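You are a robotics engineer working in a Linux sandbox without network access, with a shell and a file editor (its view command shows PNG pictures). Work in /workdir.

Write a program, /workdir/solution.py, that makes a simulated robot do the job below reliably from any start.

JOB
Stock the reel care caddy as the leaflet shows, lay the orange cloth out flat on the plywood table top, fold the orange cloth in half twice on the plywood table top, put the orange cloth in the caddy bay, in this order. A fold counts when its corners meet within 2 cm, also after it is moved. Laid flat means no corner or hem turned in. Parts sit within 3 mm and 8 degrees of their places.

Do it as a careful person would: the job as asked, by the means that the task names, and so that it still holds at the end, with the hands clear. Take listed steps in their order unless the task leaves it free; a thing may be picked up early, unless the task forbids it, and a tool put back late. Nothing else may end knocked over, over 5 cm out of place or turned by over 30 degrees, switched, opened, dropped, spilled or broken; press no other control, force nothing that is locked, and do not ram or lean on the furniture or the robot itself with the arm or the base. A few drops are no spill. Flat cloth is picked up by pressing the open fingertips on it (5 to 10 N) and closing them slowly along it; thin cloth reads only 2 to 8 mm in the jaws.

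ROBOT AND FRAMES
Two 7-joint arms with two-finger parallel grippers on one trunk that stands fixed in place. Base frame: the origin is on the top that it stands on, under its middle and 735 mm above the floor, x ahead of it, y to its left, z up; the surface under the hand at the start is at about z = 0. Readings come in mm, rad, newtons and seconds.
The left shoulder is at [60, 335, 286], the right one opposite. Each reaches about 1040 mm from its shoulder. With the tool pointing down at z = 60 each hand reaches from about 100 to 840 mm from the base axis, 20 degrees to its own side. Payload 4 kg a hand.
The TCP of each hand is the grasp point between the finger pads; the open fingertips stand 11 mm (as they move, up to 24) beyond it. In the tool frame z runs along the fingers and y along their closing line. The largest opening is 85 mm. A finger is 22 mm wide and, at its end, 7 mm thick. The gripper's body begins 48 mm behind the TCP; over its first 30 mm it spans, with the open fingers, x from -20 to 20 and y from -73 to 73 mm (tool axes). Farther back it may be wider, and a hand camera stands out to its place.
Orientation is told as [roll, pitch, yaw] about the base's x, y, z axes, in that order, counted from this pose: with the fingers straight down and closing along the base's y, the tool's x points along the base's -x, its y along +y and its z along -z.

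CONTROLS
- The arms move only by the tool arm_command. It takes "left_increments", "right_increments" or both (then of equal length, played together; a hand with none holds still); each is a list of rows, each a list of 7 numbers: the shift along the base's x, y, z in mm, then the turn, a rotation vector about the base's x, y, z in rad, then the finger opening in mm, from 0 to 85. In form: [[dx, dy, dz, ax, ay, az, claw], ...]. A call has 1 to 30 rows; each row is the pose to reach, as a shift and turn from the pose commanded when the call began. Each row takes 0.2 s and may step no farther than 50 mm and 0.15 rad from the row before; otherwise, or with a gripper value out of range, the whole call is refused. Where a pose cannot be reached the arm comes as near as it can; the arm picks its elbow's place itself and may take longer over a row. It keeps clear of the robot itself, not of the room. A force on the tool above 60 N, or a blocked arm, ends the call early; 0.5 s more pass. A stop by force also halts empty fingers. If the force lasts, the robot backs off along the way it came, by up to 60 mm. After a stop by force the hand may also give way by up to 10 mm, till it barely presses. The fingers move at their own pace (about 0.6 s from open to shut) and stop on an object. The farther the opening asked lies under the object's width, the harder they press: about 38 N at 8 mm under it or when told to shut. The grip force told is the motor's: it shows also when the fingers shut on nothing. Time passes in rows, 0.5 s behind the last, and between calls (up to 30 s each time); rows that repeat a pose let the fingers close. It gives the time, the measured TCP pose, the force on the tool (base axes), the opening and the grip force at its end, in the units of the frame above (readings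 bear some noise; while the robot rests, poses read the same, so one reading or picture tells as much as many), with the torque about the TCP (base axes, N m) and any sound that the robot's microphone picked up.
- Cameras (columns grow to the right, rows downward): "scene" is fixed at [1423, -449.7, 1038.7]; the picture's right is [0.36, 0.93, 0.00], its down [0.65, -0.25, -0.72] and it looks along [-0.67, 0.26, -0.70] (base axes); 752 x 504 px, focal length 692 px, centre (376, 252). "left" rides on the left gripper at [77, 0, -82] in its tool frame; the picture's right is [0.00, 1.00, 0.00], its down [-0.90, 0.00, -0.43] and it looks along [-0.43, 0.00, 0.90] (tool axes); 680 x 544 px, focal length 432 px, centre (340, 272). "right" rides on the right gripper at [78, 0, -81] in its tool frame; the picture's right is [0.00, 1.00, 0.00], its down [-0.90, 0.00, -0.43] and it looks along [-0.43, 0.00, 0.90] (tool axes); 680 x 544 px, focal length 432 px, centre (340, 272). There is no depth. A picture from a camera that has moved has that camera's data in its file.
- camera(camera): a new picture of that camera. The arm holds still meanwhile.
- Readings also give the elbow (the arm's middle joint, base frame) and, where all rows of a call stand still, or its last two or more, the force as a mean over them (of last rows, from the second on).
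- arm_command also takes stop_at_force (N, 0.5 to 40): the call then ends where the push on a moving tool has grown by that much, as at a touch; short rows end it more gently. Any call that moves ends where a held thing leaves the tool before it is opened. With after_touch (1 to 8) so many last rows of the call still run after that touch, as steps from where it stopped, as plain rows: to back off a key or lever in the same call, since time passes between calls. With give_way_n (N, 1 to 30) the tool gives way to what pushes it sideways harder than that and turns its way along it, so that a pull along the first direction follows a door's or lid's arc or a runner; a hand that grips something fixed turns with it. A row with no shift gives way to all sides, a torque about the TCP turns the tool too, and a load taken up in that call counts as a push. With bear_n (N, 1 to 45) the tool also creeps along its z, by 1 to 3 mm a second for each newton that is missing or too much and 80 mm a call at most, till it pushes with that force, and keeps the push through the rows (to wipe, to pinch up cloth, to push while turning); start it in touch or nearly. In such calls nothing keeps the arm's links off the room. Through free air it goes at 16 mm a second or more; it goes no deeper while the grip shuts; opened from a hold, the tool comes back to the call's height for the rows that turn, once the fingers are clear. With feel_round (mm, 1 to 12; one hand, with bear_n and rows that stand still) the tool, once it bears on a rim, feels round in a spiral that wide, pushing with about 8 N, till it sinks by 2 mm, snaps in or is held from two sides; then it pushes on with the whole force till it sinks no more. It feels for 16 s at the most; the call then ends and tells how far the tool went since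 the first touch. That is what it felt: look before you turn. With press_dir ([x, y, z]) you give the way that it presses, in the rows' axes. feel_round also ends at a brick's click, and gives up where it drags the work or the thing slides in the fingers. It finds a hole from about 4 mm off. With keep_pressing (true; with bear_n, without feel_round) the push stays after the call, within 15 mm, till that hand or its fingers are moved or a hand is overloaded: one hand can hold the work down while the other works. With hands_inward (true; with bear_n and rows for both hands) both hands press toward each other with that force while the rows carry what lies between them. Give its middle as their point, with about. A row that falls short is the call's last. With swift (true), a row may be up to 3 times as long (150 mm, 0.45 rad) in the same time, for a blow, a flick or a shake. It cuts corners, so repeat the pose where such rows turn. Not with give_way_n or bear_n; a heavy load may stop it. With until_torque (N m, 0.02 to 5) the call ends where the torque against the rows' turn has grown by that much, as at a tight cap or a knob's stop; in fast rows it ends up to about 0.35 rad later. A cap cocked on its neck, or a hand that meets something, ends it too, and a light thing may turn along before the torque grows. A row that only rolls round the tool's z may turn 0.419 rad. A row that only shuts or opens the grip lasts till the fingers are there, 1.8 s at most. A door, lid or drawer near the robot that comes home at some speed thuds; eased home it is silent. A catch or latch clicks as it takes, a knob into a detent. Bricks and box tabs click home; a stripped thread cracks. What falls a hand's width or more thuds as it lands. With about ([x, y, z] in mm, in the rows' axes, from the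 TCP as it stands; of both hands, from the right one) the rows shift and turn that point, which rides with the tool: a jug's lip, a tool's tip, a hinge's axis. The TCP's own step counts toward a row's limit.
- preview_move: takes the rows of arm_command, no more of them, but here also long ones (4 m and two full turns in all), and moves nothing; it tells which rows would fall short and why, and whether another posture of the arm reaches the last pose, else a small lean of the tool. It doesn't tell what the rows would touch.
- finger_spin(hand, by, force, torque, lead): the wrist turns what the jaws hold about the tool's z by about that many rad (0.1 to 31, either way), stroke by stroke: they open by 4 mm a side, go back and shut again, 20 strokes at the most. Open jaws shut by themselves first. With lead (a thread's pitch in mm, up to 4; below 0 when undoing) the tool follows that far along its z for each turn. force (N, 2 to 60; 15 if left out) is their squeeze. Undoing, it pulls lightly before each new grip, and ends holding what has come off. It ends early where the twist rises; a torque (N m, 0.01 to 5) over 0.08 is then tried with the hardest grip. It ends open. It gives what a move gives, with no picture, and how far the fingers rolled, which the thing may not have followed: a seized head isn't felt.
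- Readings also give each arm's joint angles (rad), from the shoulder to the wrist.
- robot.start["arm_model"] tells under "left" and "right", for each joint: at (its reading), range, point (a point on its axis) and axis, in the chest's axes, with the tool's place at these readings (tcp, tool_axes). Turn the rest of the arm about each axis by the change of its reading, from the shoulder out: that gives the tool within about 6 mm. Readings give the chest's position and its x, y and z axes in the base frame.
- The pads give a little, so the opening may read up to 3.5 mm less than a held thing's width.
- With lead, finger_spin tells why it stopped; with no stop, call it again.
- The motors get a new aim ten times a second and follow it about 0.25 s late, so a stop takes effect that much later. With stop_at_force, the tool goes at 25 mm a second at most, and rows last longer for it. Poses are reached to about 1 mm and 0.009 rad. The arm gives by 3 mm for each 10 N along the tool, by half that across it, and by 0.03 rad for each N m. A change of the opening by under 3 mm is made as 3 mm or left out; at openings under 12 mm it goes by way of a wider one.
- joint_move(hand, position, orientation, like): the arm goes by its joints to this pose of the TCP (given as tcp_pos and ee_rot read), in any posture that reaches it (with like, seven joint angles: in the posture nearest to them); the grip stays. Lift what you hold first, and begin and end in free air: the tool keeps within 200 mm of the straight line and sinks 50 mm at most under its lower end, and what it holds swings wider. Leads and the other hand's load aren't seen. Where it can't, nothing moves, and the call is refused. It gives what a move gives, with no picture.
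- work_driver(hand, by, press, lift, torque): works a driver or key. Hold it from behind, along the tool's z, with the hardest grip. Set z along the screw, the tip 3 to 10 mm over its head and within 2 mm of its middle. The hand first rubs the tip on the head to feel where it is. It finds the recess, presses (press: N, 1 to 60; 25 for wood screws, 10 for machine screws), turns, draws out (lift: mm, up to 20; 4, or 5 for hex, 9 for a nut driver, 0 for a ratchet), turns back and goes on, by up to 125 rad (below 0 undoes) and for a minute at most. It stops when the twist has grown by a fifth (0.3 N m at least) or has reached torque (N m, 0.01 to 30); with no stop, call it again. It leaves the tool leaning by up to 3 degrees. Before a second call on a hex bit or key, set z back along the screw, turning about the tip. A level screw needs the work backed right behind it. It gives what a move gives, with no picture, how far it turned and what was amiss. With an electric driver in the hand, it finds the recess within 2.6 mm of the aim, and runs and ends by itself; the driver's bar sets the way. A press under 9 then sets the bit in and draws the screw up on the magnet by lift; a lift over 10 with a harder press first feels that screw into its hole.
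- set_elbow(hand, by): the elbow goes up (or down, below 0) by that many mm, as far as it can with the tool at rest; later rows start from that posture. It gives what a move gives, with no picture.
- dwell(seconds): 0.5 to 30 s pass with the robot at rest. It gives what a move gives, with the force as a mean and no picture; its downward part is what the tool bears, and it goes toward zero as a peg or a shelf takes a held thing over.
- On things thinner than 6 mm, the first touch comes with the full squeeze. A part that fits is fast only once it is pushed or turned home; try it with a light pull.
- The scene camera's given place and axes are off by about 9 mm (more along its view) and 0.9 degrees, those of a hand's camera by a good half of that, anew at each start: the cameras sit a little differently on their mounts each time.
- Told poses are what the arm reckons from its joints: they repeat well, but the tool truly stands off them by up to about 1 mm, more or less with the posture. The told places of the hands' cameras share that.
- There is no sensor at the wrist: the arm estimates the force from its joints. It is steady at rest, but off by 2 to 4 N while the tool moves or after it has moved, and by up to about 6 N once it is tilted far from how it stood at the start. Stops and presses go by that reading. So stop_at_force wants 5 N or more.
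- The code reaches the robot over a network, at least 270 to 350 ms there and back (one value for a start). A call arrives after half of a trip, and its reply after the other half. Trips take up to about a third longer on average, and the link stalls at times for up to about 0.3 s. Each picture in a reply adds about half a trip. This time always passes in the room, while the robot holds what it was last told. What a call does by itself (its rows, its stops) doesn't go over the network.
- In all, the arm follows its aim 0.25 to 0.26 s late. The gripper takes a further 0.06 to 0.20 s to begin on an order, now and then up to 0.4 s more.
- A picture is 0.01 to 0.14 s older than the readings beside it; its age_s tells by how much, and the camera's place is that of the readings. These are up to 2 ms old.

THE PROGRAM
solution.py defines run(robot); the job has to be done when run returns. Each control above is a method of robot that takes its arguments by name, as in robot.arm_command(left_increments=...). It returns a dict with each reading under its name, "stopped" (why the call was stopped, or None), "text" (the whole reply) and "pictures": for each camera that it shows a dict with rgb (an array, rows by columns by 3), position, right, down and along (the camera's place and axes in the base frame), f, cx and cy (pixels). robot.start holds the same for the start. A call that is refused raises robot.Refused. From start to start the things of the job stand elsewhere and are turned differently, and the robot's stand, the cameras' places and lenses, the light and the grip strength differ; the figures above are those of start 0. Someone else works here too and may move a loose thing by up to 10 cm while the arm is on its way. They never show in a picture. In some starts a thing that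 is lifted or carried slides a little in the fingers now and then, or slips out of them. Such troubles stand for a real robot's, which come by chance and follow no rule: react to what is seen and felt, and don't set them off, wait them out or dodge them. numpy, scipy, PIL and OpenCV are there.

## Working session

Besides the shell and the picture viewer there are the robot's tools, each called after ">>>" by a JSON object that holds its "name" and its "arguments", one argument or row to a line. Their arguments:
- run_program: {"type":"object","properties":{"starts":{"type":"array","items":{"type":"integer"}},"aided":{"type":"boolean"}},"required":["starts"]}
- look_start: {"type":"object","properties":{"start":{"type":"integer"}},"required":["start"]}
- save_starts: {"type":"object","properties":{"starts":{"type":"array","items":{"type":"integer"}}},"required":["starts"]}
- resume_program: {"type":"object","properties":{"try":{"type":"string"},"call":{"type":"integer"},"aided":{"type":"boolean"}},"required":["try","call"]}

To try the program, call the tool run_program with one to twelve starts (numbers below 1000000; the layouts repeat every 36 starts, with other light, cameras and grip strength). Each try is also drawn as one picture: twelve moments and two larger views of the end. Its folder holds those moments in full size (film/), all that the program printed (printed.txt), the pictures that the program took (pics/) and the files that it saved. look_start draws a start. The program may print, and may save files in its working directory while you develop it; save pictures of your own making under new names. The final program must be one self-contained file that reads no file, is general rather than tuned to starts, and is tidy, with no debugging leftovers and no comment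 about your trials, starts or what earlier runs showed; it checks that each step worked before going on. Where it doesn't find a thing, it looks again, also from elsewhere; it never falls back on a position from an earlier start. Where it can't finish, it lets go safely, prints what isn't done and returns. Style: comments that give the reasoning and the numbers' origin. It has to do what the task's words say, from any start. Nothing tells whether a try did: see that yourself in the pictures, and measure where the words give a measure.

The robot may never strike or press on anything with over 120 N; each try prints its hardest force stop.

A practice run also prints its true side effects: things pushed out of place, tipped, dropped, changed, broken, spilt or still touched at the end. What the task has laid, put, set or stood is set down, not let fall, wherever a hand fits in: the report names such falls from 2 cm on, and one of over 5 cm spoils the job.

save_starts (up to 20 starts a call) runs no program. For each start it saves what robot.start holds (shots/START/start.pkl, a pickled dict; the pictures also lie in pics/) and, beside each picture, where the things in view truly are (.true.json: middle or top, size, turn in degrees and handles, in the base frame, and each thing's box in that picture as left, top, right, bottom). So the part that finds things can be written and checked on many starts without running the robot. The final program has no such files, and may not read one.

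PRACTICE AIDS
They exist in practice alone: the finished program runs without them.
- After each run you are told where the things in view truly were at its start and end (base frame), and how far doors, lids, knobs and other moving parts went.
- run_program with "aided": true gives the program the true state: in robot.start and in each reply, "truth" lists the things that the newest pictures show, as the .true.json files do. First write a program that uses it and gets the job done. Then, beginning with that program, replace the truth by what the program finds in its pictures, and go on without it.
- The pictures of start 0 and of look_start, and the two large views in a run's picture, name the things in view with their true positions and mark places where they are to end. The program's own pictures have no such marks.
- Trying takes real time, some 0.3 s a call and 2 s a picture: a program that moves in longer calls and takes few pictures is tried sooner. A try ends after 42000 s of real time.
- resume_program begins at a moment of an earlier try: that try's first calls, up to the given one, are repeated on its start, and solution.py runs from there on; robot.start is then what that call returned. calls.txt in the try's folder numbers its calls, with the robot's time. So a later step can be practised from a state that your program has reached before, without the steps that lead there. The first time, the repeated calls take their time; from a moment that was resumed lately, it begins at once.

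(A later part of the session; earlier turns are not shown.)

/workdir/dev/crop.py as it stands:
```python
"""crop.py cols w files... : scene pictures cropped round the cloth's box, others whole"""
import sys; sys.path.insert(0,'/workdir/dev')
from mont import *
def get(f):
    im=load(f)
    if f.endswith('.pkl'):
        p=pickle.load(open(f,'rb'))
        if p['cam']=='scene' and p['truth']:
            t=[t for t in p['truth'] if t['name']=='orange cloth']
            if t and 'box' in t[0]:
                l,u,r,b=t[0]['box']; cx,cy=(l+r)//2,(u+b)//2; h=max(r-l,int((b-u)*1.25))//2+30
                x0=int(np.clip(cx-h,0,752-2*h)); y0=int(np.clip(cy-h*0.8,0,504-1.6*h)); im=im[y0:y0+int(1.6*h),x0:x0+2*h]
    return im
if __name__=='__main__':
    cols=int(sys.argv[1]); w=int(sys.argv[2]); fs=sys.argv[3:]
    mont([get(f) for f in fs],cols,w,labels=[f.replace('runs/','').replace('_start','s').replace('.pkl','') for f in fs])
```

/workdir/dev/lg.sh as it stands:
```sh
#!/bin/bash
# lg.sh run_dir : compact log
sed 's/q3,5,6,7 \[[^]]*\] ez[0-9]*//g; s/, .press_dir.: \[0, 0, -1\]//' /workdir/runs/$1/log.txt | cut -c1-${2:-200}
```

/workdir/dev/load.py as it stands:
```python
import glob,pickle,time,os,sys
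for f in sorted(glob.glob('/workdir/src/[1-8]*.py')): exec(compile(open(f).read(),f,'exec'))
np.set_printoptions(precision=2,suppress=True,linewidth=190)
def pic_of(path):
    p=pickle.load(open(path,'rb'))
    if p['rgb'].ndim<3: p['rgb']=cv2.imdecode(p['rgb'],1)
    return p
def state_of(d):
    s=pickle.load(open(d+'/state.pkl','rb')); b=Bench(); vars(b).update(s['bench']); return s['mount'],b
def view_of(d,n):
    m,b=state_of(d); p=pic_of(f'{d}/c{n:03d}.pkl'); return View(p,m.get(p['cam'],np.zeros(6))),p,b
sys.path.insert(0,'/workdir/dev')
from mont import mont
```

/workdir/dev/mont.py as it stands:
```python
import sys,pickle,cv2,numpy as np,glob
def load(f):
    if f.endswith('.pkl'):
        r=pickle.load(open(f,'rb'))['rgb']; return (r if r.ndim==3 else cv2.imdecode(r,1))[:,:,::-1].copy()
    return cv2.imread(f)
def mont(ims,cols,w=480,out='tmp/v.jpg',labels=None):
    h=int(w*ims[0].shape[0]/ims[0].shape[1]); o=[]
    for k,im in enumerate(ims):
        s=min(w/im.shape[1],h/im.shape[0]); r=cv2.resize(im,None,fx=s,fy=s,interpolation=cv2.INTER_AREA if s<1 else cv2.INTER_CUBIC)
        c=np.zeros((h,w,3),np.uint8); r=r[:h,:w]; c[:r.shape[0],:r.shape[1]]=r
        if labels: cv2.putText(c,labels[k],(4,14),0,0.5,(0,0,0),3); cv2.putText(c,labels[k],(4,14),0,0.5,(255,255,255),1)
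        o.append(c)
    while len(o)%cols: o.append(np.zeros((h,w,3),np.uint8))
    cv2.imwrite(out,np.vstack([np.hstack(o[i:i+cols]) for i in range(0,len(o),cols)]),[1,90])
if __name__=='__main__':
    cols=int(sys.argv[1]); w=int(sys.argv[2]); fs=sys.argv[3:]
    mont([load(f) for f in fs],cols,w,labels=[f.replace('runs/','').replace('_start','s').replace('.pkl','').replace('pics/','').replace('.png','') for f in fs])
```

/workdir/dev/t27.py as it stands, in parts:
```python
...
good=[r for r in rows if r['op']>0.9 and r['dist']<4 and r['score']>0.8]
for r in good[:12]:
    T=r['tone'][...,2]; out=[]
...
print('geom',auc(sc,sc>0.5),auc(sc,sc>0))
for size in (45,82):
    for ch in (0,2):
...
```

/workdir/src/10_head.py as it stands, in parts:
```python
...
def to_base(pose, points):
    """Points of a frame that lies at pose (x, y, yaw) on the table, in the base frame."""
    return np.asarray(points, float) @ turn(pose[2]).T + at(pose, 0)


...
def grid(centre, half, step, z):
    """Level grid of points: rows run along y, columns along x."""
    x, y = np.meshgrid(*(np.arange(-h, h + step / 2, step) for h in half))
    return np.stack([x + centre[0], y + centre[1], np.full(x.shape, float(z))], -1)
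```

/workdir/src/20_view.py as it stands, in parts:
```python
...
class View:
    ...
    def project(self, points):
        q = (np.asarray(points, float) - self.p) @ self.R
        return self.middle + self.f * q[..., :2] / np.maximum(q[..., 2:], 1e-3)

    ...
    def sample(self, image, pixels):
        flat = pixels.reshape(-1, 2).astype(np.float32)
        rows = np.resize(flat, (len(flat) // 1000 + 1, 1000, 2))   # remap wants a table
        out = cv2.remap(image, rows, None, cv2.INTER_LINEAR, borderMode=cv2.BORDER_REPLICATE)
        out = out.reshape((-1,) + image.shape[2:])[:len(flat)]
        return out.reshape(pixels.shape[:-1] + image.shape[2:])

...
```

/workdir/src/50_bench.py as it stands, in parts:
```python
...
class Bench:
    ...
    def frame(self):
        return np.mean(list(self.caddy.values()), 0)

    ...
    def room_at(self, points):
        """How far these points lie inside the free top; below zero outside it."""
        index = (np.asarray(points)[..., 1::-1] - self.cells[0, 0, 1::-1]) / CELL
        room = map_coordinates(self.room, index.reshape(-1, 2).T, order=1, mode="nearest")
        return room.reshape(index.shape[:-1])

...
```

```bash
cd /workdir; python3 dev/evs.py '029_*' | head -150; ls runs | wc -l; cat dev/evs.py dev/seq.py dev/mock.py dev/t23.py
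```

```text
== /workdir/runs/029_start0
  17 #3 cycle offset=50 flip=1 wipe=True first=40.0 carry_wipe=False carry_flip=1
  21 #5 look open 0.29 area 0.27 sides [93, 104, 255, 212] z [7, 1, 10, 1]
  21 #5 spread flip=1 offset=50
  71 #22 look open 0.55 area 0.54 sides [151, 193, 297, 258] z [48, 2, 1, 1]
  71 #22 spread flip=-1 offset=50
 119 #37 look open 0.78 area 0.78 sides [223, 259, 298, 295] z [1, 8, 1, 1]
 119 #37 spread flip=-1 offset=30
 167 #55 look open 0.98 area 1.01 sides [313, 310, 308, 311] z [1, 8, 1, 1]
 184 #63 flat 
       se Trouble("the cloth wasn't found")
       path>.Trouble: the cloth wasn't found
== /workdir/runs/029_start1
  18 #3 cycle offset=50 flip=-1 wipe=True first=85.0 carry_wipe=False carry_flip=1
  21 #5 look open 0.30 area 0.27 sides [98, 75, 251, 226] z [3, 1, 20, 1]
  21 #5 spread flip=-1 offset=50
  74 #22 look open 0.64 area 0.65 sides [211, 151, 315, 293] z [32, 1, 1, 1]
  74 #22 spread flip=1 offset=30
 124 #39 look open 0.54 area 0.53 sides [146, 134, 229, 216] z [1, 2, 4, 3]
 124 #39 spread flip=-1 offset=50
 181 #57 look open 0.27 area 0.25 sides [34, 274, 183, 73] z [13, 10, 38, 14]
 181 #57 spread flip=-1 offset=50
 228 #72 look open 0.30 area 0.28 sides [43, 290, 192, 68] z [6, 1, 9, 13]
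 228 #72 spread flip=1 offset=30
 240 #75 look open 0.30 area 0.28 sides [43, 290, 192, 68] z [6, 1, 9, 13]
 240 #75 spread flip=-1 offset=50
 292 #90 look open 0.59 area 0.60 sides [194, 289, 191, 213] z [6, 10, 15, 4]
 292 #90 spread flip=1 offset=50
 336 #104 look open 0.62 area 0.64 sides [206, 146, 143, 224] z [1, 1, 26, 7]
 336 #104 spread flip=-1 offset=30
 386 #120 look open 0.73 area 0.73 sides [292, 232, 169, 218] z [1, 1, 19, 5]
 386 #120 spread flip=-1 offset=50
 439 #137 look open 0.80 area 0.82 sides [296, 155, 304, 228] z [1, 1, 3, 6]
 439 #137 spread flip=1 offset=30
 484 #151 look open 0.71 area 0.71 sides [262, 180, 281, 313] z [5, 21, 1, 1]
== /workdir/runs/029_start15
  18 #3 cycle offset=50 flip=1 wipe=True first=40.0 carry_wipe=False carry_flip=1
  20 #5 look open 0.30 area 0.30 sides [82, 116, 241, 192] z [5, 1, 40, 1]
  20 #5 spread flip=1 offset=50
  68 #20 look open 0.62 area 0.63 sides [143, 249, 302, 167] z [4, 1, 16, 11]
  68 #20 spread flip=-1 offset=50
  97 #30 look open 0.60 area 0.61 sides [140, 232, 305, 174] z [15, 1, 4, 10]
  97 #30 spread flip=-1 offset=50
 147 #47 look open 0.61 area 0.62 sides [132, 215, 292, 165] z [6, 1, 1, 1]
 147 #47 spread flip=-1 offset=50
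 202 #66 look open 0.62 area 0.62 sides [125, 195, 237, 172] z [4, 1, 11, 3]
 202 #66 spread flip=-1 offset=30
 248 #81 look open 0.58 area 0.59 sides [149, 195, 298, 274] z [1, 3, 1, 1]
 248 #81 spread flip=-1 offset=30
 301 #100 look open 0.97 area 0.99 sides [306, 309, 297, 294] z [1, 1, 2, 1]
 337 #116 look open 0.97 area 1.00 sides [305, 309, 296, 296] z [1, 1, 2, 1]
 342 #118 flat 
 392 #131 look open 0.52 area 0.51 sides [310, 11, 298, 33] z [1, 1, 1, 4]
 392 #131 fold1 GAPS [11, 33] excess [8, -2, 7, 0, 1] top 18
 436 #144 look open 0.27 area 0.27 sides [10, 13, 51, 59] z [1, 1, 1, 2]
 436 #144 fold2 GAPS [10, 13, 23, 51, 53, 59] excess [10, 13, 7, 1, 12] top 28
 471 #157 look open 0.25 area 0.26 sides [26, 19, 33, 58] z [1, 1, 2, 1]
 471 #157 stow GAPS [19, 26, 33, 35, 43, 58] excess [20, 6, -3, 2, -5] top 39
 471 #157 cycle offset=50 flip=1 wipe=True first=85.0 carry_wipe=True carry_flip=1
 474 #159 look open 0.25 area 0.26 sides [26, 19, 33, 58] z [1, 1, 2, 1]
 474 #159 spread flip=1 offset=50
 525 #177 look open 0.34 area 0.34 sides [213, 18, 166, 63] z [1, 1, 1, 17]
== /workdir/runs/029_start2
  17 #3 cycle offset=30 flip=-1 wipe=True first=40.0 carry_wipe=True carry_flip=1
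  21 #5 look open 0.25 area 0.23 sides [94, 70, 199, 153] z [17, 1, 1, 1]
  21 #5 spread flip=-1 offset=30
  50 #15 look open 0.28 area 0.26 sides [112, 55, 200, 150] z [17, 1, 1, 1]
  50 #15 spread flip=1 offset=50
 105 #33 look open 0.38 area 0.38 sides [102, 143, 191, 209] z [30, 2, 3, 3]
 105 #33 spread flip=-1 offset=50
 132 #43 look open 0.39 area 0.40 sides [107, 151, 189, 202] z [28, 1, 2, 1]
 132 #43 spread flip=-1 offset=30
 183 #59 look open 0.61 area 0.62 sides [246, 223, 208, 178] z [33, 4, 6, 9]
 183 #59 spread flip=-1 offset=50
 211 #69 look open 0.64 area 0.66 sides [247, 240, 237, 182] z [33, 3, 1, 9]
 211 #69 spread flip=1 offset=30
 253 #82 look open 0.67 area 0.69 sides [263, 233, 263, 145] z [44, 4, 14, 36]
 253 #82 spread flip=-1 offset=50
 300 #99 look open 0.77 area 0.80 sides [170, 309, 289, 257] z [8, 13, 2, 1]
 300 #99 spread flip=1 offset=50
 340 #112 look open 0.57 area 0.58 sides [125, 241, 225, 204] z [1, 1, 26, 5]
 340 #112 spread flip=1 offset=50
 389 #129 look open 0.62 area 0.64 sides [148, 279, 247, 233] z [10, 1, 1, 22]
 389 #129 spread flip=-1 offset=30
 434 #145 look open 0.78 area 0.80 sides [239, 263, 232, 302] z [4, 28, 3, 1]
 434 #145 spread flip=-1 offset=30
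 482 #161 look open 0.97 area 1.00 sides [298, 297, 296, 296] z [6, 15, 6, 1]
 526 #179 look open 0.98 area 1.00 sides [302, 302, 297, 296] z [6, 15, 6, 1]
 552 #189 look open 0.98 area 1.00 sides [302, 302, 297, 296] z [6, 15, 6, 1]
 561 #193 look open 0.98 area 1.00 sides [302, 302, 297, 296] z [6, 15, 6, 1]
== /workdir/runs/029_start24
  17 #3 cycle offset=50 flip=1 wipe=True first=85.0 carry_wipe=False carry_flip=1
  21 #5 look open 0.23 area 0.22 sides [85, 68, 193, 163] z [8, 1, 1, 1]
  21 #5 spread flip=1 offset=50
  70 #23 look open 0.48 area 0.49 sides [82, 215, 245, 203] z [23, 5, 1, 1]
  70 #23 spread flip=1 offset=50
 114 #38 look open 0.49 area 0.49 sides [47, 273, 304, 164] z [17, 3, 4, 12]
 114 #38 spread flip=1 offset=50
 158 #55 look open 0.75 area 0.77 sides [301, 203, 231, 256] z [1, 10, 35, 22]
 158 #55 spread flip=-1 offset=50
 208 #73 look open 0.92 area 0.95 sides [310, 278, 273, 308] z [1, 5, 3, 1]
 208 #73 spread flip=1 offset=50
 260 #94 look open 0.78 area 0.81 sides [255, 242, 304, 204] z [6, 17, 14, 13]
 260 #94 spread flip=1 offset=50
 303 #110 look open 0.72 area 0.74 sides [310, 167, 208, 173] z [1, 1, 8, 19]
 303 #110 spread flip=-1 offset=30
 344 #125 look open 0.73 area 0.75 sides [245, 215, 309, 213] z [2, 3, 5, 12]
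 344 #125 spread flip=1 offset=50
 387 #141 look open 0.87 area 0.88 sides [308, 234, 259, 249] z [9, 1, 12, 25]
 447 #165 look open 0.90 area 0.92 sides [306, 252, 296, 308] z [9, 1, 19, 6]
 474 #177 look open 0.90 area 0.92 sides [310, 252, 296, 313] z [5, 1, 20, 6]
 489 #185 look open 0.90 area 0.93 sides [310, 252, 296, 313] z [5, 1, 20, 6]
 492 #187 look open 0.90 area 0.92 sides [310, 252, 296, 313] z [5, 1, 20, 6]
== /workdir/runs/029_start3
  17 #3 cycle offset=30 flip=1 wipe=True first=85.0 carry_wipe=True carry_flip=1
  21 #5 look open 0.24 area 0.23 sides [85, 59, 187, 176] z [8, 1, 1, 1]
  21 #5 spread flip=1 offset=30
  76 #26 look open 0.55 area 0.54 sides [138, 215, 298, 214] z [40, 1, 1, 1]
  76 #26 spread flip=-1 offset=30
 125 #43 look open 0.95 area 0.97 sides [305, 301, 302, 300] z [13, 1, 1, 1]
 143 #51 flat 
       se Trouble("the cloth wasn't found")
       path>.Trouble: the cloth wasn't found
== /workdir/runs/029_start31
  18 #3 cycle offset=50 flip=-1 wipe=True first=40.0 carry_wipe=True carry_flip=1
  21 #5 look open 0.26 area 0.25 sides [80, 61, 202, 180] z [7, 1, 10, 1]
  21 #5 spread flip=-1 offset=50
  72 #21 look open 0.85 area 0.88 sides [291, 165, 284, 294] z [1, 7, 13, 1]
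  72 #21 spread flip=-1 offset=50
 124 #39 look open 0.75 area 0.77 sides [310, 245, 248, 244] z [2, 8, 3, 1]
 124 #39 spread flip=1 offset=50
 173 #55 look open 0.35 area 0.33 sides [235, 86, 37, 226] z [22, -75, 3, 20]
 173 #55 spread flip=1 offset=30
       se Trouble("the cloth wasn't found")
       path>.Trouble: the cloth wasn't found
== /workdir/runs/029_start33
  18 #3 cycle offset=50 flip=1 wipe=True first=85.0 carry_wipe=True carry_flip=1
  21 #5 look open 0.31 area 0.30 sides [95, 95, 211, 204] z [15, 1, 44, 1]
  21 #5 spread flip=1 offset=50
  60 #16 look open 0.37 area 0.39 sides [49, 148, 159, 140] z [28, 26, 8, 1]
  60 #16 spread flip=-1 offset=50
 114 #34 look open 0.89 area 0.92 sides [257, 270, 298, 272] z [1, 1, 4, 1]
 180 #63 look open 0.88 area 0.98 sides [263, 253, 295, 261] z [8, 2, 4, 1]
 185 #67 look open 0.88 area 0.98 sides [263, 253, 295, 261] z [8, 2, 4, 1]
 185 #67 spread flip=1.0 offset=30
 230 #83 look open 0.82 area 0.91 sides [305, 215, 251, 226] z [7, 16, 8, 2]
 230 #83 spread flip=1 offset=50
 275 #98 look open 0.82 area 0.84 sides [225, 317, 292, 222] z [10, 1, 1, 1]
 275 #98 spread flip=1 offset=50
 319 #113 look open 0.40 area 0.39 sides [176, 227, 192, 127] z [1, 24, 1, 1]
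85
import sys,json,glob,numpy as np
def show(d):
    print('==',d)
    for l in open(d+'/log.txt'):
        if l.startswith('EV '):
            e=json.loads(l[3:]); k=e['kind']; s='%4d #%d %s'%(e['t'],e['n'],k)
            if e.get('own'):
                o=np.array(e['own']); D=np.linalg.norm(o[:,None]-o,axis=2)
                if k=='look': s+=' open %.2f area %.2f sides %s z %s'%(e['open'],e['area'],[int(D[i,(i+1)%4]) for i in range(4)],o[:,2].astype(int).tolist())
                else: s+=' GAPS %s excess %s top %d'%(sorted(int(D[i,j]) for i in range(4) for j in range(i))[:2 if k=='fold1' else 6],np.round(e.get('excess',0)).astype(int).tolist(),e['top'])
            else: s+=' '+' '.join('%s=%s'%(a,b) for a,b in e.items() if a not in('kind','n','t'))
            print(s)
        elif l.startswith('NOTE') and '-v' in sys.argv or 'Trouble' in l[:25] or 'Refused:' in l: print('      ',l.rstrip().replace('array','').replace('np.float64','').replace('  ',' ')[5:190])
for a in sys.argv[1:]:
    if a[0]!='-':
        for d in sorted(glob.glob('/workdir/runs/'+a)): show(d)
"""seq.py cols size runs...: rectified views at each look, with true corners and the pinches that followed"""
exec(open('/workdir/dev/load.py').read())
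import json,re
cols,size=int(sys.argv[1]),int(sys.argv[2]); ims=[]
for r in sys.argv[3:]:
    r,_,rng=r.partition(':'); d='runs/'+r; items=[]
    for l in open(d+'/log.txt'):
        if l.startswith('EV '):
            e=json.loads(l[3:])
            if e['kind']=='look': items.append([e,[],''])
        elif l.startswith('NOTE spread'):
            pts=[(float(a),float(b),float(c)) for a,b,c in re.findall(r'\(array\(\[ *(-?[\d.]+), *(-?[\d.]+)\]\), (-?\d+)\)',l)]
            items[-1][1]=pts; items[-1][2]=l.split('over')[-1].strip()
        elif l.startswith('NOTE sweep'):
            a=[float(x) for x in re.findall(r'-?[\d.]+',l)]; items[-1][1].append((a[0],a[1],None))
    if rng: a,b=map(int,rng.split('-')); items=items[a:b]
    for e,pts,txt in items:
        v,p,b=view_of(d,e['n']); o=np.array(e['own']); c=np.mean(e['quad'],0); H=230
        cells=grid(c,(H,H),2*H/size,2)[:size,:size]; im=np.ascontiguousarray(v.sample(v.rgb,v.project(cells)))
        px=lambda q:tuple(((np.array(q[:2])-cells[0,0,:2])*size/(2*H)).astype(int).tolist())
        for k,q in enumerate(o): cv2.circle(im,px(q),4,(0,0,255),-1)
        if len(pts)==2 and pts[0][2] is not None:
            hd=heading(np.subtract(pts[1][:2],pts[0][:2]))
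            for q in pts:
                w=toward(hd+np.radians(q[2]))[:2]*20; cv2.line(im,px(q[:2]-w),px(q[:2]+w),(0,255,0),2)
        else:
            for q in pts: cv2.circle(im,px(q),7,(255,0,255),1)
        im=np.ascontiguousarray(im[::-1])
        for k,q in enumerate(o): x,y=px(q); cv2.putText(im,str(k),(x+5,size-y),0,0.45,(0,0,255),1)
        cv2.putText(im,'%s #%d %.2f %s'%(r[9:],e['n'],e['open'],txt),(3,14),0,0.45,(0,0,0),1); ims.append(im)
while len(ims)%cols: ims.append(ims[0]*0)
cv2.imwrite('tmp/v.jpg',np.vstack([np.hstack(ims[k:k+cols]) for k in range(0,len(ims),cols)])[...,::-1],[1,88])
exec(open('/workdir/dev/load.py').read())
class Mock:
    class Refused(Exception): pass
    def __init__(s):
        s.st = {}; s.clock = 0; s.n = 0; s.p = {h: parking(h)[:3].copy() for h in HANDS}; s.R = {h: axes_of(parking(h)) for h in HANDS}; s.w = dict.fromkeys(HANDS, 85.0); s.start = s.rep(); s.worst = []
    def rep(s):
        r = dict(stopped=None, clock=s.clock)
        for h in HANDS:
            r[h + '_tcp_pos'] = s.p[h].copy(); r[h + '_ee_rot'] = Rot.from_matrix(s.R[h] @ DOWN_AXES).as_euler('xyz'); r[h + '_gripper_width'] = max(s.w[h], 3); r[h + '_force'] = np.array([0, -3 * (1 if h == 'left' else -1), 0.]); r[h + '_grip_force'] = 30
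        return r
    def arm_command(s, **k):
        s.n += 1; n = 0
        for h in HANDS:
            rows = k.get(h + '_increments')
            if rows:
                rows = np.array(rows); n = len(rows); assert n <= 30
                prev = np.zeros(7)
                for r in rows:
                    assert dist(r[:3], prev[:3]) <= 50, (r, prev); assert (Rot.from_rotvec(r[3:6]) * Rot.from_rotvec(prev[3:6]).inv()).magnitude() <= 0.15, (r, prev); assert 0 <= r[6] <= 85; prev = r
                if 'stop_at_force' in k and len(k) > 2: rows = rows[:max(1, n // 3)]
                s.p[h] = s.p[h] + rows[-1][:3]; s.R[h] = Rot.from_rotvec(rows[-1][3:6]).as_matrix() @ s.R[h]; s.w[h] = rows[-1][6]
        s.clock += 0.2 * n + 0.9; return s.rep()
    def dwell(s, seconds): s.clock += seconds + 0.4; return s.rep()
def polygon(q):
    cells = grid(np.mean(q, 0), (400, 400), 1.0, 2.0); m = np.zeros(cells.shape[:2], np.uint8); cv2.fillPoly(m, [np.round(np.array(q)[:, :2] - cells[0, 0, :2]).astype(np.int32)], 1); return Outline(cells, m > 0, True)
exec(open('/workdir/dev/mock.py').read())
for s in map(int, sys.argv[1:]):
    d = f'runs/010_start{s}'; m, b = state_of(d); robot = Mock(); rig = Rig(robot); t = time.time(); F = Folding(rig, b); print('== start', s)
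    for f in sorted(glob.glob(d + '/c*.pkl')):
        v, p, _ = view_of(d, int(f[-7:-4])); tr = [x for x in p['truth'] or [] if x['name'] == 'orange cloth']
        if p['cam'] != 'scene' and tr:
            ol = see_cloth(v, b, p['cam'], np.array(tr[0]['own_corners']).mean(0))
            if ol is not None and ol.whole: break
    def lap(tag):
        global t; print('   >>', tag, 'clock %.0f calls %d cpu %.1f' % (robot.clock, robot.n, time.time() - t)); t = time.time()
    lap('setup'); F.spread(ol, -1); lap('spread')
    q = laid_quad(F.lane, SPREAD); cut = np.array([q[0] + unit(q[3] - q[0]) * 30, q[0] + unit(q[1] - q[0]) * 30, *q[1:]]); shapes = [polygon(cut)] * 5 + [polygon(q)] * 9
    def fake(spot, height):
        hand = nearer_hand(spot)
        for height in range(height, 601, 40):
            pose = overlook(hand, spot, height)
            if pose is not None and b.clearance(hand, pose) > 15 and F.alone(hand, pose): print('   look h', height); return shapes.pop(0)
        print('   NO LOOK')
    F.look_at = fake; flat = F.tidy(F.look()); lap('tidy %s' % bool(flat)); print(flat.excess(SIDE, SIDE))
    F.fold(flat, FIRST_FOLD); lap('fold1'); F.fold(polygon(laid_quad(F.lane, FIRST_FOLD)), SECOND_FOLD); lap('fold2')
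    q = polygon(laid_quad(F.lane, SECOND_FOLD)); lane = F.lane; print(F.stow(q, list(bay_lanes(b)))); lap('stow'); print(from_base(b.frame(), laid_quad(F.lane, CARRY)).round())
    F.lane = lane; print(F.stow(q, [l for _, l in F.lanes[SECOND_FOLD].all[:12]])); lap('proxy')
    F.drag(polygon(to_base(b.frame(), [(-76, -100, 0), (76, -100, 0), (76, 50, 0), (-76, 50, 0)]))); lap('from bay')
```

```bash
cd /workdir; ls runs | tr '\n' ' '; echo; for r in runs/02[1-8]_*; do echo "== $r"; grep -v '^  #' $r/log.txt | cut -c1-230 | head -14; done 2>/dev/null | head -120
```

```text
002_start1 004_start0 005_start0 005_start2 005_start29 005_start8 006_start10 006_start13 006_start17 006_start2 006_start22 006_start29 006_start30 006_start7 007_start1 007_start3 007_start31 007_start34 007_start5 008_start0 008_start1 008_start10 008_start13 008_start15 008_start2 008_start24 008_start3 008_start31 008_start33 008_start5 008_start7 009_start0 009_start1 009_start15 009_start2 009_start24 009_start3 009_start31 009_start33 009_start4 009_start5 009_start6 009_start7 010_start0 010_start1 010_start15 010_start2 010_start24 010_start3 010_start31 010_start33 010_start4 010_start5 010_start6 010_start7 011_start24 012_start0 013_start24 014_start24 015_start24 016_start24 017_start24 018_start24 019_start24 020_start24 021_start24 022_start24 023_start24 024_start24 025_start24 026_start24 027_start24 028_start3 029_start0 029_start1 029_start15 029_start2 029_start24 029_start3 029_start31 029_start33 029_start4 029_start5 029_start6 029_start7 
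== runs/021_start24
NOTE variant (85, 8)
truth begin open 0.5 top 25.0 [[324, -340, 2], [630, -298, 3], [641, -291, 1], [330, -328, 1]] sides [ 13. 309.  13. 313.] diag 321 302
PINCH [7.6, 7.3] [3.9, 4.5] [np.float64(7.9), np.float64(8.8)]
TRUTH pinched open 0.37 top 44.0 [[369, -341, 3], [580, -318, 3], [590, -316, 2], [368, -330, 2]] sides [ 11. 212.  10. 222.] diag 222 212
truth hang open 0.08 top 186.0 [[787, -281, 29], [825, -286, 42], [825, -284, 31], [812, -268, 24]] sides [29. 40. 11. 22.] diag 38 29
w [3.6, 3.9]
TRUTH laid open 0.21 top 48.0 [[685, -304, 1], [686, -314, 4], [691, -311, 2], [689, -291, 2]] sides [14. 10.  6. 20.] diag 9 23
truth released open 0.26 top 36.0 [[685, -304, 1], [687, -314, 5], [692, -311, 2], [689, -291, 2]] sides [14. 11.  7. 20.] diag 10 23
NOTE gaps  {'01': 10, '02': 9, '03': 13, '12': 6, '13': 23, '23': 20}
TRUTH fold2 open 0.26 top 36.0 [[685, -304, 1], [687, -314, 5], [692, -311, 2], [689, -291, 2]] sides [14. 11.  7. 20.] diag 10 23
NOTE gaps  {'01': 10, '02': 9, '03': 13, '12': 6, '13': 23, '23': 20}
== runs/022_start24
NOTE variant (85, 18)
truth begin open 0.5 top 25.0 [[324, -340, 2], [630, -298, 3], [641, -291, 1], [330, -328, 1]] sides [ 13. 309.  13. 313.] diag 321 302
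PINCH [8.7, 8.4] [3.6, 6.7] [np.float64(17.6), np.float64(19.3)]
TRUTH pinched open 0.37 top 36.0 [[367, -337, 3], [579, -321, 3], [591, -318, 2], [369, -326, 2]] sides [ 11. 213.  12. 222.] diag 225 210
truth hang open 0.11 top 179.0 [[792, -283, 30], [831, -279, 42], [840, -261, 30], [795, -273, 36]] sides [12. 41. 23. 47.] diag 53 37
w [3.6, 4.5]
TRUTH laid open 0.22 top 46.0 [[674, -311, 1], [680, -320, 2], [691, -310, 1], [664, -298, 2]] sides [16. 11. 15. 30.] diag 17 27
truth released open 0.26 top 36.0 [[677, -310, 1], [685, -318, 2], [696, -308, 1], [666, -297, 3]] sides [17. 11. 15. 32.] diag 19 28
NOTE gaps  {'01': 11, '02': 19, '03': 17, '12': 14, '13': 28, '23': 32}
TRUTH fold2 open 0.26 top 36.0 [[677, -310, 1], [685, -318, 2], [696, -308, 1], [666, -297, 3]] sides [17. 11. 15. 32.] diag 19 28
NOTE gaps  {'01': 11, '02': 19, '03': 17, '12': 14, '13': 28, '23': 32}
== runs/023_start24
NOTE variant (64, 18)
truth begin open 0.5 top 25.0 [[324, -340, 2], [630, -298, 3], [641, -291, 1], [330, -328, 1]] sides [ 13. 309.  13. 313.] diag 321 302
PINCH [6.4, 6.7] [5.9, 5.6] [np.float64(18.4), np.float64(17.7)]
TRUTH pinched open 0.4 top 35.0 [[357, -338, 3], [593, -312, 3], [605, -305, 1], [361, -328, 1]] sides [ 11. 237.  14. 245.] diag 250 233
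truth hang open 0.08 top 180.0 [[795, -282, 28], [819, -273, 31], [819, -257, 15], [807, -258, 16]] sides [29. 26. 23. 12.] diag 37 24
w [5.9, 3.6]
TRUTH laid open 0.22 top 45.0 [[682, -306, 1], [701, -302, 2], [703, -289, 2], [699, -282, 1]] sides [29. 19. 13.  8.] diag 27 20
truth released open 0.26 top 31.0 [[683, -306, 1], [702, -302, 2], [703, -288, 2], [700, -282, 1]] sides [29. 19. 14.  7.] diag 27 20
NOTE gaps  {'01': 19, '02': 26, '03': 29, '12': 14, '13': 20, '23': 6}
TRUTH fold2 open 0.26 top 31.0 [[683, -306, 1], [702, -302, 2], [703, -288, 2], [700, -282, 1]] sides [29. 19. 14.  7.] diag 27 20
NOTE gaps  {'01': 19, '02': 26, '03': 29, '12': 14, '13': 20, '23': 6}
== runs/024_start24
NOTE variant loop1
TRUTH begin open 0.26 top 36.0 [[685, -304, 1], [687, -314, 5], [692, -311, 2], [689, -291, 2]] sides [14. 11.  7. 20.] diag 10 23
NOTE quad [[531.0, -169.0, 2.0], [533.0, -323.0, 2.0], [693.0, -316.0, 2.0], [686.0, -146.0, 2.0]]
PINCH [5.6] [5.3] [np.float64(7.3)]
TRUTH pinched open 0.21 top 56.0 [[657, -305, 1], [650, -312, 7], [664, -312, 2], [661, -292, 2]] sides [14. 12. 15. 20.] diag 10 23
truth hang open 0.1 top 162.0 [[770, -299, 15], [799, -302, 33], [797, -302, 17], [786, -293, 18]] sides [17. 34. 16. 14.] diag 27 22
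w [5.3]
TRUTH laid open 0.2 top 57.0 [[695, -303, 1], [684, -308, 7], [698, -306, 3], [696, -294, 3]] sides [ 9. 13. 15. 12.] diag 5 19
truth released open 0.23 top 49.0 [[696, -303, 1], [685, -308, 7], [699, -306, 3], [697, -295, 3]] sides [ 8. 13. 15. 11.] diag 5 18
NOTE gaps  {'01': 13, '02': 4, '03': 8, '12': 14, '13': 18, '23': 11}
TRUTH end open 0.23 top 49.0 [[696, -303, 1], [685, -308, 7], [699, -306, 3], [697, -295, 3]] sides [ 8. 13. 15. 11.] diag 5 18
== runs/025_start24
NOTE variant middle
TRUTH begin open 0.26 top 36.0 [[685, -304, 1], [687, -314, 5], [692, -311, 2], [689, -291, 2]] sides [14. 11.  7. 20.] diag 10 23
NOTE quad [[531.0, -169.0, 2.0], [533.0, -322.0, 2.0], [693.0, -316.0, 2.0], [686.0, -146.0, 2.0]]
PINCH [10.4] [10.4] [np.float64(13.1)]
TRUTH pinched open 0.18 top 40.0 [[672, -301, 1], [670, -300, 10], [677, -306, 1], [675, -289, 2]] sides [12.  9. 13. 17.] diag 7 14
truth hang open 0.11 top 125.0 [[611, -299, 11], [639, -306, 47], [631, -298, 19], [613, -282, 15]] sides [18. 46. 30. 24.] diag 22 48
NOTE gaps  {'01': 46, '02': 21, '03': 17, '12': 30, '13': 47, '23': 24}
TRUTH laid open 0.15 top 46.0 [[649, -299, 1], [695, -306, 12], [679, -301, 1], [648, -275, 1]] sides [24. 48. 20. 40.] diag 30 57
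truth released open 0.22 top 31.0 [[673, -298, 1], [719, -311, 7], [703, -300, 1], [673, -273, 1]] sides [25. 48. 20. 40.] diag 30 60
NOTE gaps  {'01': 48, '02': 30, '03': 25, '12': 20, '13': 59, '23': 40}
TRUTH end open 0.22 top 31.0 [[673, -298, 1], [719, -311, 7], [703, -300, 1], [673, -273, 1]] sides [25. 48. 20. 40.] diag 30 60
== runs/026_start24
NOTE variant loop2
TRUTH begin open 0.26 top 36.0 [[685, -304, 1], [687, -314, 5], [692, -311, 2], [689, -291, 2]] sides [14. 11.  7. 20.] diag 10 23
NOTE quad [[531.0, -169.0, 2.0], [533.0, -322.0, 2.0], [693.0, -316.0, 2.0], [686.0, -146.0, 2.0]]
PINCH [7.3, 0.0] [4.8, 0.0] [np.float64(7.5), np.float64(7.8)]
TRUTH pinched open 0.21 top 57.0 [[678, -299, 1], [682, -309, 3], [686, -306, 2], [681, -286, 2]] sides [13. 11.  5. 21.] diag 11 23
truth hang open 0.11 top 176.0 [[796, -236, 1], [836, -239, 12], [834, -241, 8], [817, -246, 10]] sides [25. 42.  5. 18.] diag 39 20
w [3.9, 0.0]
TRUTH laid open 0.19 top 62.0 [[714, -241, 1], [749, -235, 3], [747, -236, 1], [733, -250, 1]] sides [21. 36.  3. 20.] diag 33 22
truth released open 0.22 top 49.0 [[722, -236, 1], [759, -228, 3], [757, -229, 1], [744, -245, 1]] sides [24. 38.  3. 21.] diag 36 23
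NOTE gaps  {'01': 37, '02': 35, '03': 23, '12': 3, '13': 22, '23': 20}
TRUTH end open 0.22 top 49.0 [[722, -236, 1], [759, -228, 3], [757, -229, 1], [744, -245, 1]] sides [24. 38.  3. 21.] diag 36 23
== runs/027_start24
NOTE variant centre
TRUTH begin open 0.26 top 36.0 [[685, -304, 1], [687, -314, 5], [692, -311, 2], [689, -291, 2]] sides [14. 11.  7. 20.] diag 10 23
NOTE quad [[531.0, -169.0, 2.0], [533.0, -322.0, 2.0], [693.0, -316.0, 2.0], [686.0, -146.0, 2.0]]
PINCH [7.3] [3.9] [np.float64(7.4)]
TRUTH pinched open 0.21 top 56.0 [[662, -279, 1], [657, -287, 5], [667, -284, 2], [666, -266, 2]] sides [14. 10. 11. 18.] diag 7 23
truth hang open 0.09 top 217.0 [[700, -316, 10], [724, -340, 39], [736, -318, 28], [733, -304, 33]] sides [42. 45. 27. 15.] diag 40 38
w [3.9]
TRUTH laid open 0.23 top 58.0 [[664, -286, 1], [649, -277, 7], [672, -261, 4], [672, -251, 1]] sides [36. 18. 28. 10.] diag 26 35
truth released open 0.26 top 38.0 [[665, -287, 1], [651, -278, 7], [674, -262, 4], [673, -252, 1]] sides [36. 18. 28. 10.] diag 27 35
NOTE gaps  {'01': 17, '02': 26, '03': 35, '12': 28, '13': 34, '23': 10}
TRUTH end open 0.26 top 38.0 [[665, -287, 1], [651, -278, 7], [674, -262, 4], [673, -252, 1]] sides [36. 18. 28. 10.] diag 27 35
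== runs/028_start3
truth begin open 0.95 top 19.0 [[889, -248, 1], [904, 55, 19], [596, 79, 1], [612, -200, 1]] sides [281. 304. 309. 279.] diag 439 388
NOTE sides [304. 309. 279. 281.] diag 439 388
[898.58  60.39  25.58  -0.32   0.65  -0.21   0.  ]
TRUTH swept open 0.97 top 15.0 [[889, -248, 1], [912, 64, 9], [597, 81, 1], [612, -200, 1]] sides [281. 313. 316. 281.] diag 440 400
truth pressed open 0.97 top 15.0 [[889, -248, 1], [914, 65, 2], [597, 82, 1], [612, -200, 1]] sides [281. 314. 317. 282.] diag 441 402
TRUTH lifted open 0.97 top 16.0 [[889, -248, 1], [910, 61, 16], [597, 82, 1], [612, -200, 1]] sides [281. 310. 314. 282.] diag 441 396
NOTE sides [310. 314. 282. 281.] diag 441 396
truth pressed open 0.97 top 15.0 [[889, -248, 1], [915, 64, 1], [597, 82, 1], [612, -200, 1]] sides [281. 313. 319. 282.] diag 441 402
TRUTH lifted open 0.97 top 16.0 [[889, -248, 1], [910, 61, 16], [597, 82, 1], [612, -200, 1]] sides [281. 310. 314. 282.] diag 441 396
NOTE sides [310. 314. 282. 281.] diag 441 396
truth later open 0.97 top 16.0 [[889, -248, 1], [910, 61, 16], [597, 82, 1], [612, -200, 1]] sides [281. 310. 314. 282.] diag 441 396
NOTE slide [781.83 -50.56  15.2    0.72   0.     0.    85.  ] [751.5  -79.1   11.8    0.72   0.01   0.01  85.  ]
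TRUTH slid open 0.89 top 20.0 [[900, -239, 2], [910, 61, 16], [614, 93, 1], [626, -190, 1]] sides [278. 300. 298. 283.] diag 438 379
NOTE sides [300. 298. 283. 278.] diag 438 379
```

```bash
cd /workdir; cat dev/load.py; cat > dev/t29.py <<'E'
exec(open('/workdir/dev/load.py').read())
ims=[]
for d,n in [('runs/029_start15',131),('runs/029_start15',144),('runs/029_start15',157)]:
    v,p,b=view_of(d,n); t=[x for x in p['truth'] if x['name']=='orange cloth'][0]; o=np.array(t['own_corners']); c=t['centre']; H=180 if n==131 else 120
    cells=grid(c,(H,H),2*H/520,5)[:520,:520]; im=np.ascontiguousarray(v.sample(v.rgb,v.project(cells)))
    for q in o: cv2.circle(im,tuple(((q[:2]-cells[0,0,:2])*520/(2*H)).astype(int).tolist()),2,(0,0,255),-1)
    ims.append(im[::-1]); print(t)
cv2.imwrite('tmp/v.jpg',np.hstack(ims)[...,::-1],[1,92])
E
python3 dev/t29.py; sed -i 's/59.6\*k/49*k/; s/for size in (45,82)/for size in (45,65,82)/; s/^for r in good\[:12\]/for r in good[:0]/' dev/t27.py; python3 dev/t27.py
```

```text
import glob,pickle,time,os,sys
for f in sorted(glob.glob('/workdir/src/[1-8]*.py')): exec(compile(open(f).read(),f,'exec'))
np.set_printoptions(precision=2,suppress=True,linewidth=190)
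def pic_of(path):
    p=pickle.load(open(path,'rb'))
    if p['rgb'].ndim<3: p['rgb']=cv2.imdecode(p['rgb'],1)
    return p
def state_of(d):
    s=pickle.load(open(d+'/state.pkl','rb')); b=Bench(); vars(b).update(s['bench']); return s['mount'],b
def view_of(d,n):
    m,b=state_of(d); p=pic_of(f'{d}/c{n:03d}.pkl'); return View(p,m.get(p['cam'],np.zeros(6))),p,b
sys.path.insert(0,'/workdir/dev')
from mont import mont
{'name': 'orange cloth', 'centre': [550.0, -344.0, 3.0], 'corners': [[583.0, -511.0, 1.0], [667.0, -212.0, 1.0], [519.0, -173.0, 16.0], [434.0, -475.0, 3.0]], 'top_z': 18.0, 'own_corners': [[667.0, -212.0, 1.0], [583.0, -511.0, 1.0], [572.0, -515.0, 1.0], [636.0, -223.0, 4.0]], 'lies_open': 0.52}
{'name': 'orange cloth', 'centre': [527.0, -283.0, 7.0], 'corners': [[544.0, -386.0, 1.0], [636.0, -259.0, 10.0], [502.0, -187.0, 15.0], [424.0, -319.0, 8.0]], 'top_z': 28.0, 'own_corners': [[566.0, -378.0, 1.0], [556.0, -379.0, 1.0], [544.0, -386.0, 1.0], [520.0, -340.0, 2.0]], 'lies_open': 0.27}
{'name': 'orange cloth', 'centre': [538.0, -260.0, 9.0], 'corners': [[560.0, -363.0, 2.0], [639.0, -225.0, 16.0], [516.0, -162.0, 13.0], [438.0, -289.0, 3.0]], 'top_z': 39.0, 'own_corners': [[601.0, -348.0, 1.0], [575.0, -351.0, 1.0], [560.0, -363.0, 2.0], [544.0, -334.0, 1.0]], 'lies_open': 0.25}
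geom 0.7801783264746228 0.7758233481684355
45 0 5 0.829 0.777  prod 0.851 0.790 [0.36 0.52 0.64 0.75] [0.39 0.51 0.6  0.7 ]
45 0 9 0.769 0.753  prod 0.809 0.784 [0.36 0.45 0.56 0.74] [0.38 0.49 0.6  0.68]
45 2 5 0.848 0.793  prod 0.864 0.794 [0.41 0.56 0.66 0.77] [0.41 0.53 0.6  0.71]
45 2 9 0.800 0.770  prod 0.828 0.788 [0.37 0.48 0.58 0.75] [0.41 0.49 0.58 0.68]
65 0 5 0.794 0.759  prod 0.818 0.776 [0.26 0.35 0.61 0.76] [0.28 0.44 0.51 0.67]
65 0 9 0.752 0.748  prod 0.784 0.776 [0.22 0.32 0.54 0.73] [0.3  0.46 0.55 0.69]
65 2 5 0.791 0.765  prod 0.814 0.780 [0.26 0.36 0.64 0.76] [0.31 0.47 0.53 0.69]
65 2 9 0.758 0.748  prod 0.789 0.775 [0.23 0.34 0.57 0.73] [0.31 0.46 0.56 0.7 ]
82 0 5 0.768 0.753  prod 0.794 0.775 [0.19 0.28 0.55 0.73] [0.26 0.41 0.46 0.63]
82 0 9 0.740 0.742  prod 0.772 0.773 [0.16 0.26 0.51 0.7 ] [0.27 0.41 0.52 0.65]
82 2 5 0.770 0.764  prod 0.795 0.778 [0.19 0.31 0.57 0.74] [0.28 0.42 0.48 0.65]
82 2 9 0.746 0.752  prod 0.776 0.777 [0.18 0.27 0.54 0.71] [0.28 0.43 0.52 0.65]
```

View /workdir/tmp/v.jpg

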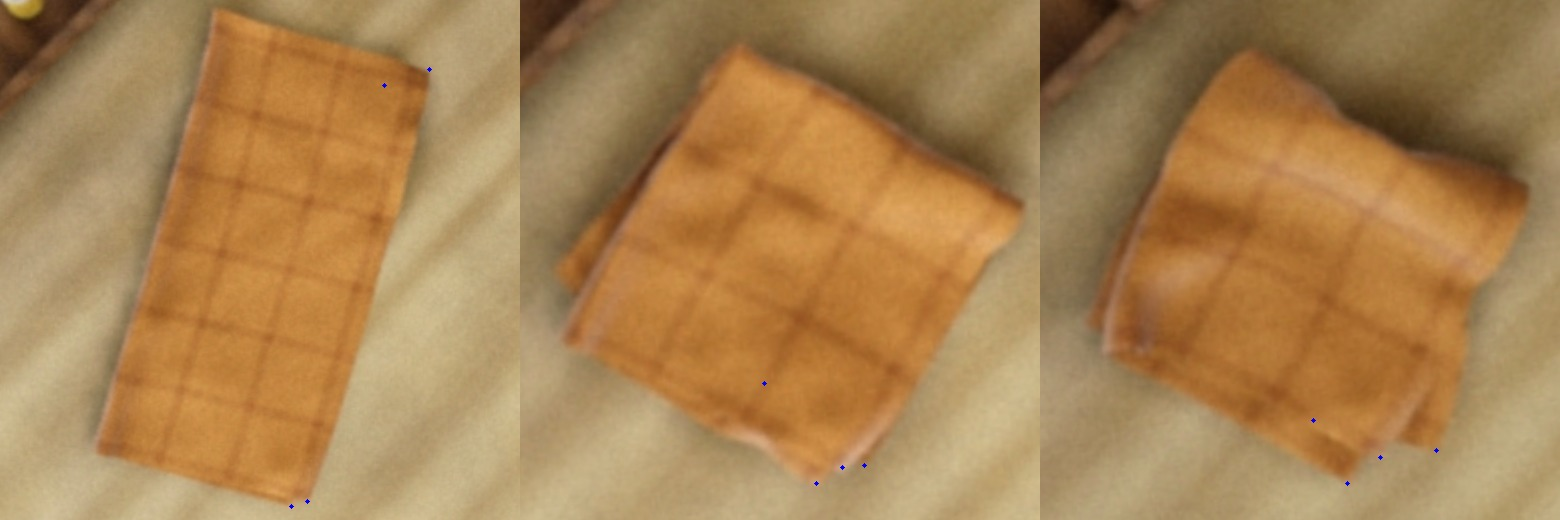

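```bash
cd /workdir; cat > dev/t30.py <<'E'
exec(open('/workdir/dev/load.py').read())
s=pickle.load(open(sorted(glob.glob('shots/*/start.pkl'))[0],'rb'))
for j in s['arm_model']['right'].get('joints',[]) if isinstance(s['arm_model']['right'],dict) else []: print(j)
print({k:(v if k!='joints' else '') for k,v in s['arm_model']['right'].items()})
for d in sorted(glob.glob('runs/009_*')):
    m,b=state_of(d); pts=[]
    for u in range(-100,560,40):
        line=to_base(b.frame(),np.column_stack(np.broadcast_arrays(u,np.arange(-200,-520,-1.0),0)))
        r=b.room_at(line); pts.append(int(-200-(r<0).argmax()))
    print(d[5:],b.frame().round(2),pts)
ims=[cv2.imread(f) for f in ['runs/029_start15/film/'+sorted(os.listdir('runs/029_start15/film'))[9],'runs/029_start0/film/'+sorted(os.listdir('runs/029_start0/film'))[0]]]
cv2.imwrite('tmp/v.jpg',np.hstack([cv2.resize(i,(700,int(700*i.shape[0]/i.shape[1]))) for i in ims]))
E
python3 dev/t30.py; cat dev/res.sh; sed -n 88,93p runs/010_start24/calls.txt | cut -c1-150
```

```text
{'at': [-0.08255, 0.3824, -0.7175, 1.66574, 0.26913, 1.19346, 2.44189], 'range': [[-3.05433, 3.05433], [-2.19911, 2.19911], [-3.05433, 3.05433], [0.03491, 2.53073], [-3.05433, 3.05433], [-2.04204, 2.04204], [-3.05433, 3.05433]], 'point': [[60.0, -330.0, -128.3], [59.6, -335.4, 0.0], [137.3, -348.2, 195.2], [212.0, -349.6, 392.0], [357.0, -219.8, 316.9], [432.3, -156.4, 277.9], [432.5, -156.4, 110.4]], 'axis': [[0.0, 0.0, 1.0], [0.0825, 0.9966, 0.0], [-0.3719, 0.0308, -0.9278], [-0.5458, 0.8012, 0.2454], [-0.7122, -0.5979, 0.3678], [-0.6435, 0.7654, -0.002], [-0.0017, 0.0011, 1.0]], 'slides': [False, False, False, False, False, False, False], 'tcp': [432.7, -156.6, -31.6], 'tool_axes': [[-1.0, 0.0007, -0.0017], [0.0007, 1.0, -0.0011], [0.0017, -0.0011, -1.0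]]}
009_start0 [445.07  -2.46   0.  ] [-396, -396, -395, -376, -401, -396, -396, -396, -400, -386, -356, -401, -396, -396, -396, -396, -396]
009_start1 [ 313.51 -102.84   -0.79] [-353, -329, -343, -360, -402, -402, -399, -399, -395, -381, -360, -346, -396, -399, -402, -403, -401]
009_start15 [ 313.28 -104.03   -0.79] [-200, -328, -299, -332, -401, -401, -401, -399, -401, -390, -372, -358, -394, -397, -401, -401, -397]
009_start2 [444.99  -2.54  -0.  ] [-396, -401, -396, -390, -400, -400, -400, -400, -400, -395, -365, -400, -399, -400, -400, -400, -399]
009_start24 [394.69  -3.15   0.  ] [-395, -400, -400, -400, -400, -400, -400, -400, -400, -400, -400, -400, -400, -400, -400, -400, -400]
009_start3 [444.57  -2.92  -0.  ] [-395, -400, -387, -390, -400, -400, -400, -399, -399, -394, -364, -399, -397, -399, -399, -398, -398]
009_start31 [ 276.51 -209.03   -0.79] [-211, -229, -252, -375, -370, -365, -358, -350, -344, -337, -329, -400, -400, -400, -400, -400, -400]
009_start33 [ 277.58 -209.1    -0.78] [-211, -202, -285, -373, -365, -358, -353, -348, -341, -334, -327, -401, -397, -398, -401, -401, -399]
009_start4 [444.18  -1.7   -0.  ] [-396, -401, -401, -376, -396, -396, -396, -396, -396, -382, -352, -401, -396, -396, -401, -400, -396]
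009_start5 [394.27  -2.53   0.  ] [-395, -395, -395, -401, -396, -401, -401, -401, -401, -401, -396, -401, -401, -401, -401, -402, -402]
009_start6 [445.13  -2.75  -0.  ] [-395, -400, -395, -390, -400, -400, -400, -400, -400, -385, -355, -400, -400, -399, -399, -399, -399]
009_start7 [444.78  -1.59   0.  ] [-396, -401, -396, -391, -401, -402, -397, -397, -402, -402, -377, -402, -402, -402, -402, -402, -402]
#!/bin/bash
# res.sh nruns [cols w first]: summary and montage of the newest runs
cd /workdir; files=""
for d in $(ls runs | tail -${1:-1}); do echo "== $d"; dev/lg.sh $d | grep -E "truth|TRUTH|PINCH|^w|STOP|Error|spread|TXT|File|NOTE" | sed 's/ sides.*//' ; files="$files $(ls runs/$d/c*.pkl | tail -n +${4:-2})"; done
python3 dev/crop.py ${2:-5} ${3:-330} $files
88 224.1 s arm_command
89 227.0 s arm_command
90 227.3 s camera
91 230.9 s arm_command
92 235.5 s arm_command
93 239.7 s arm_command
```

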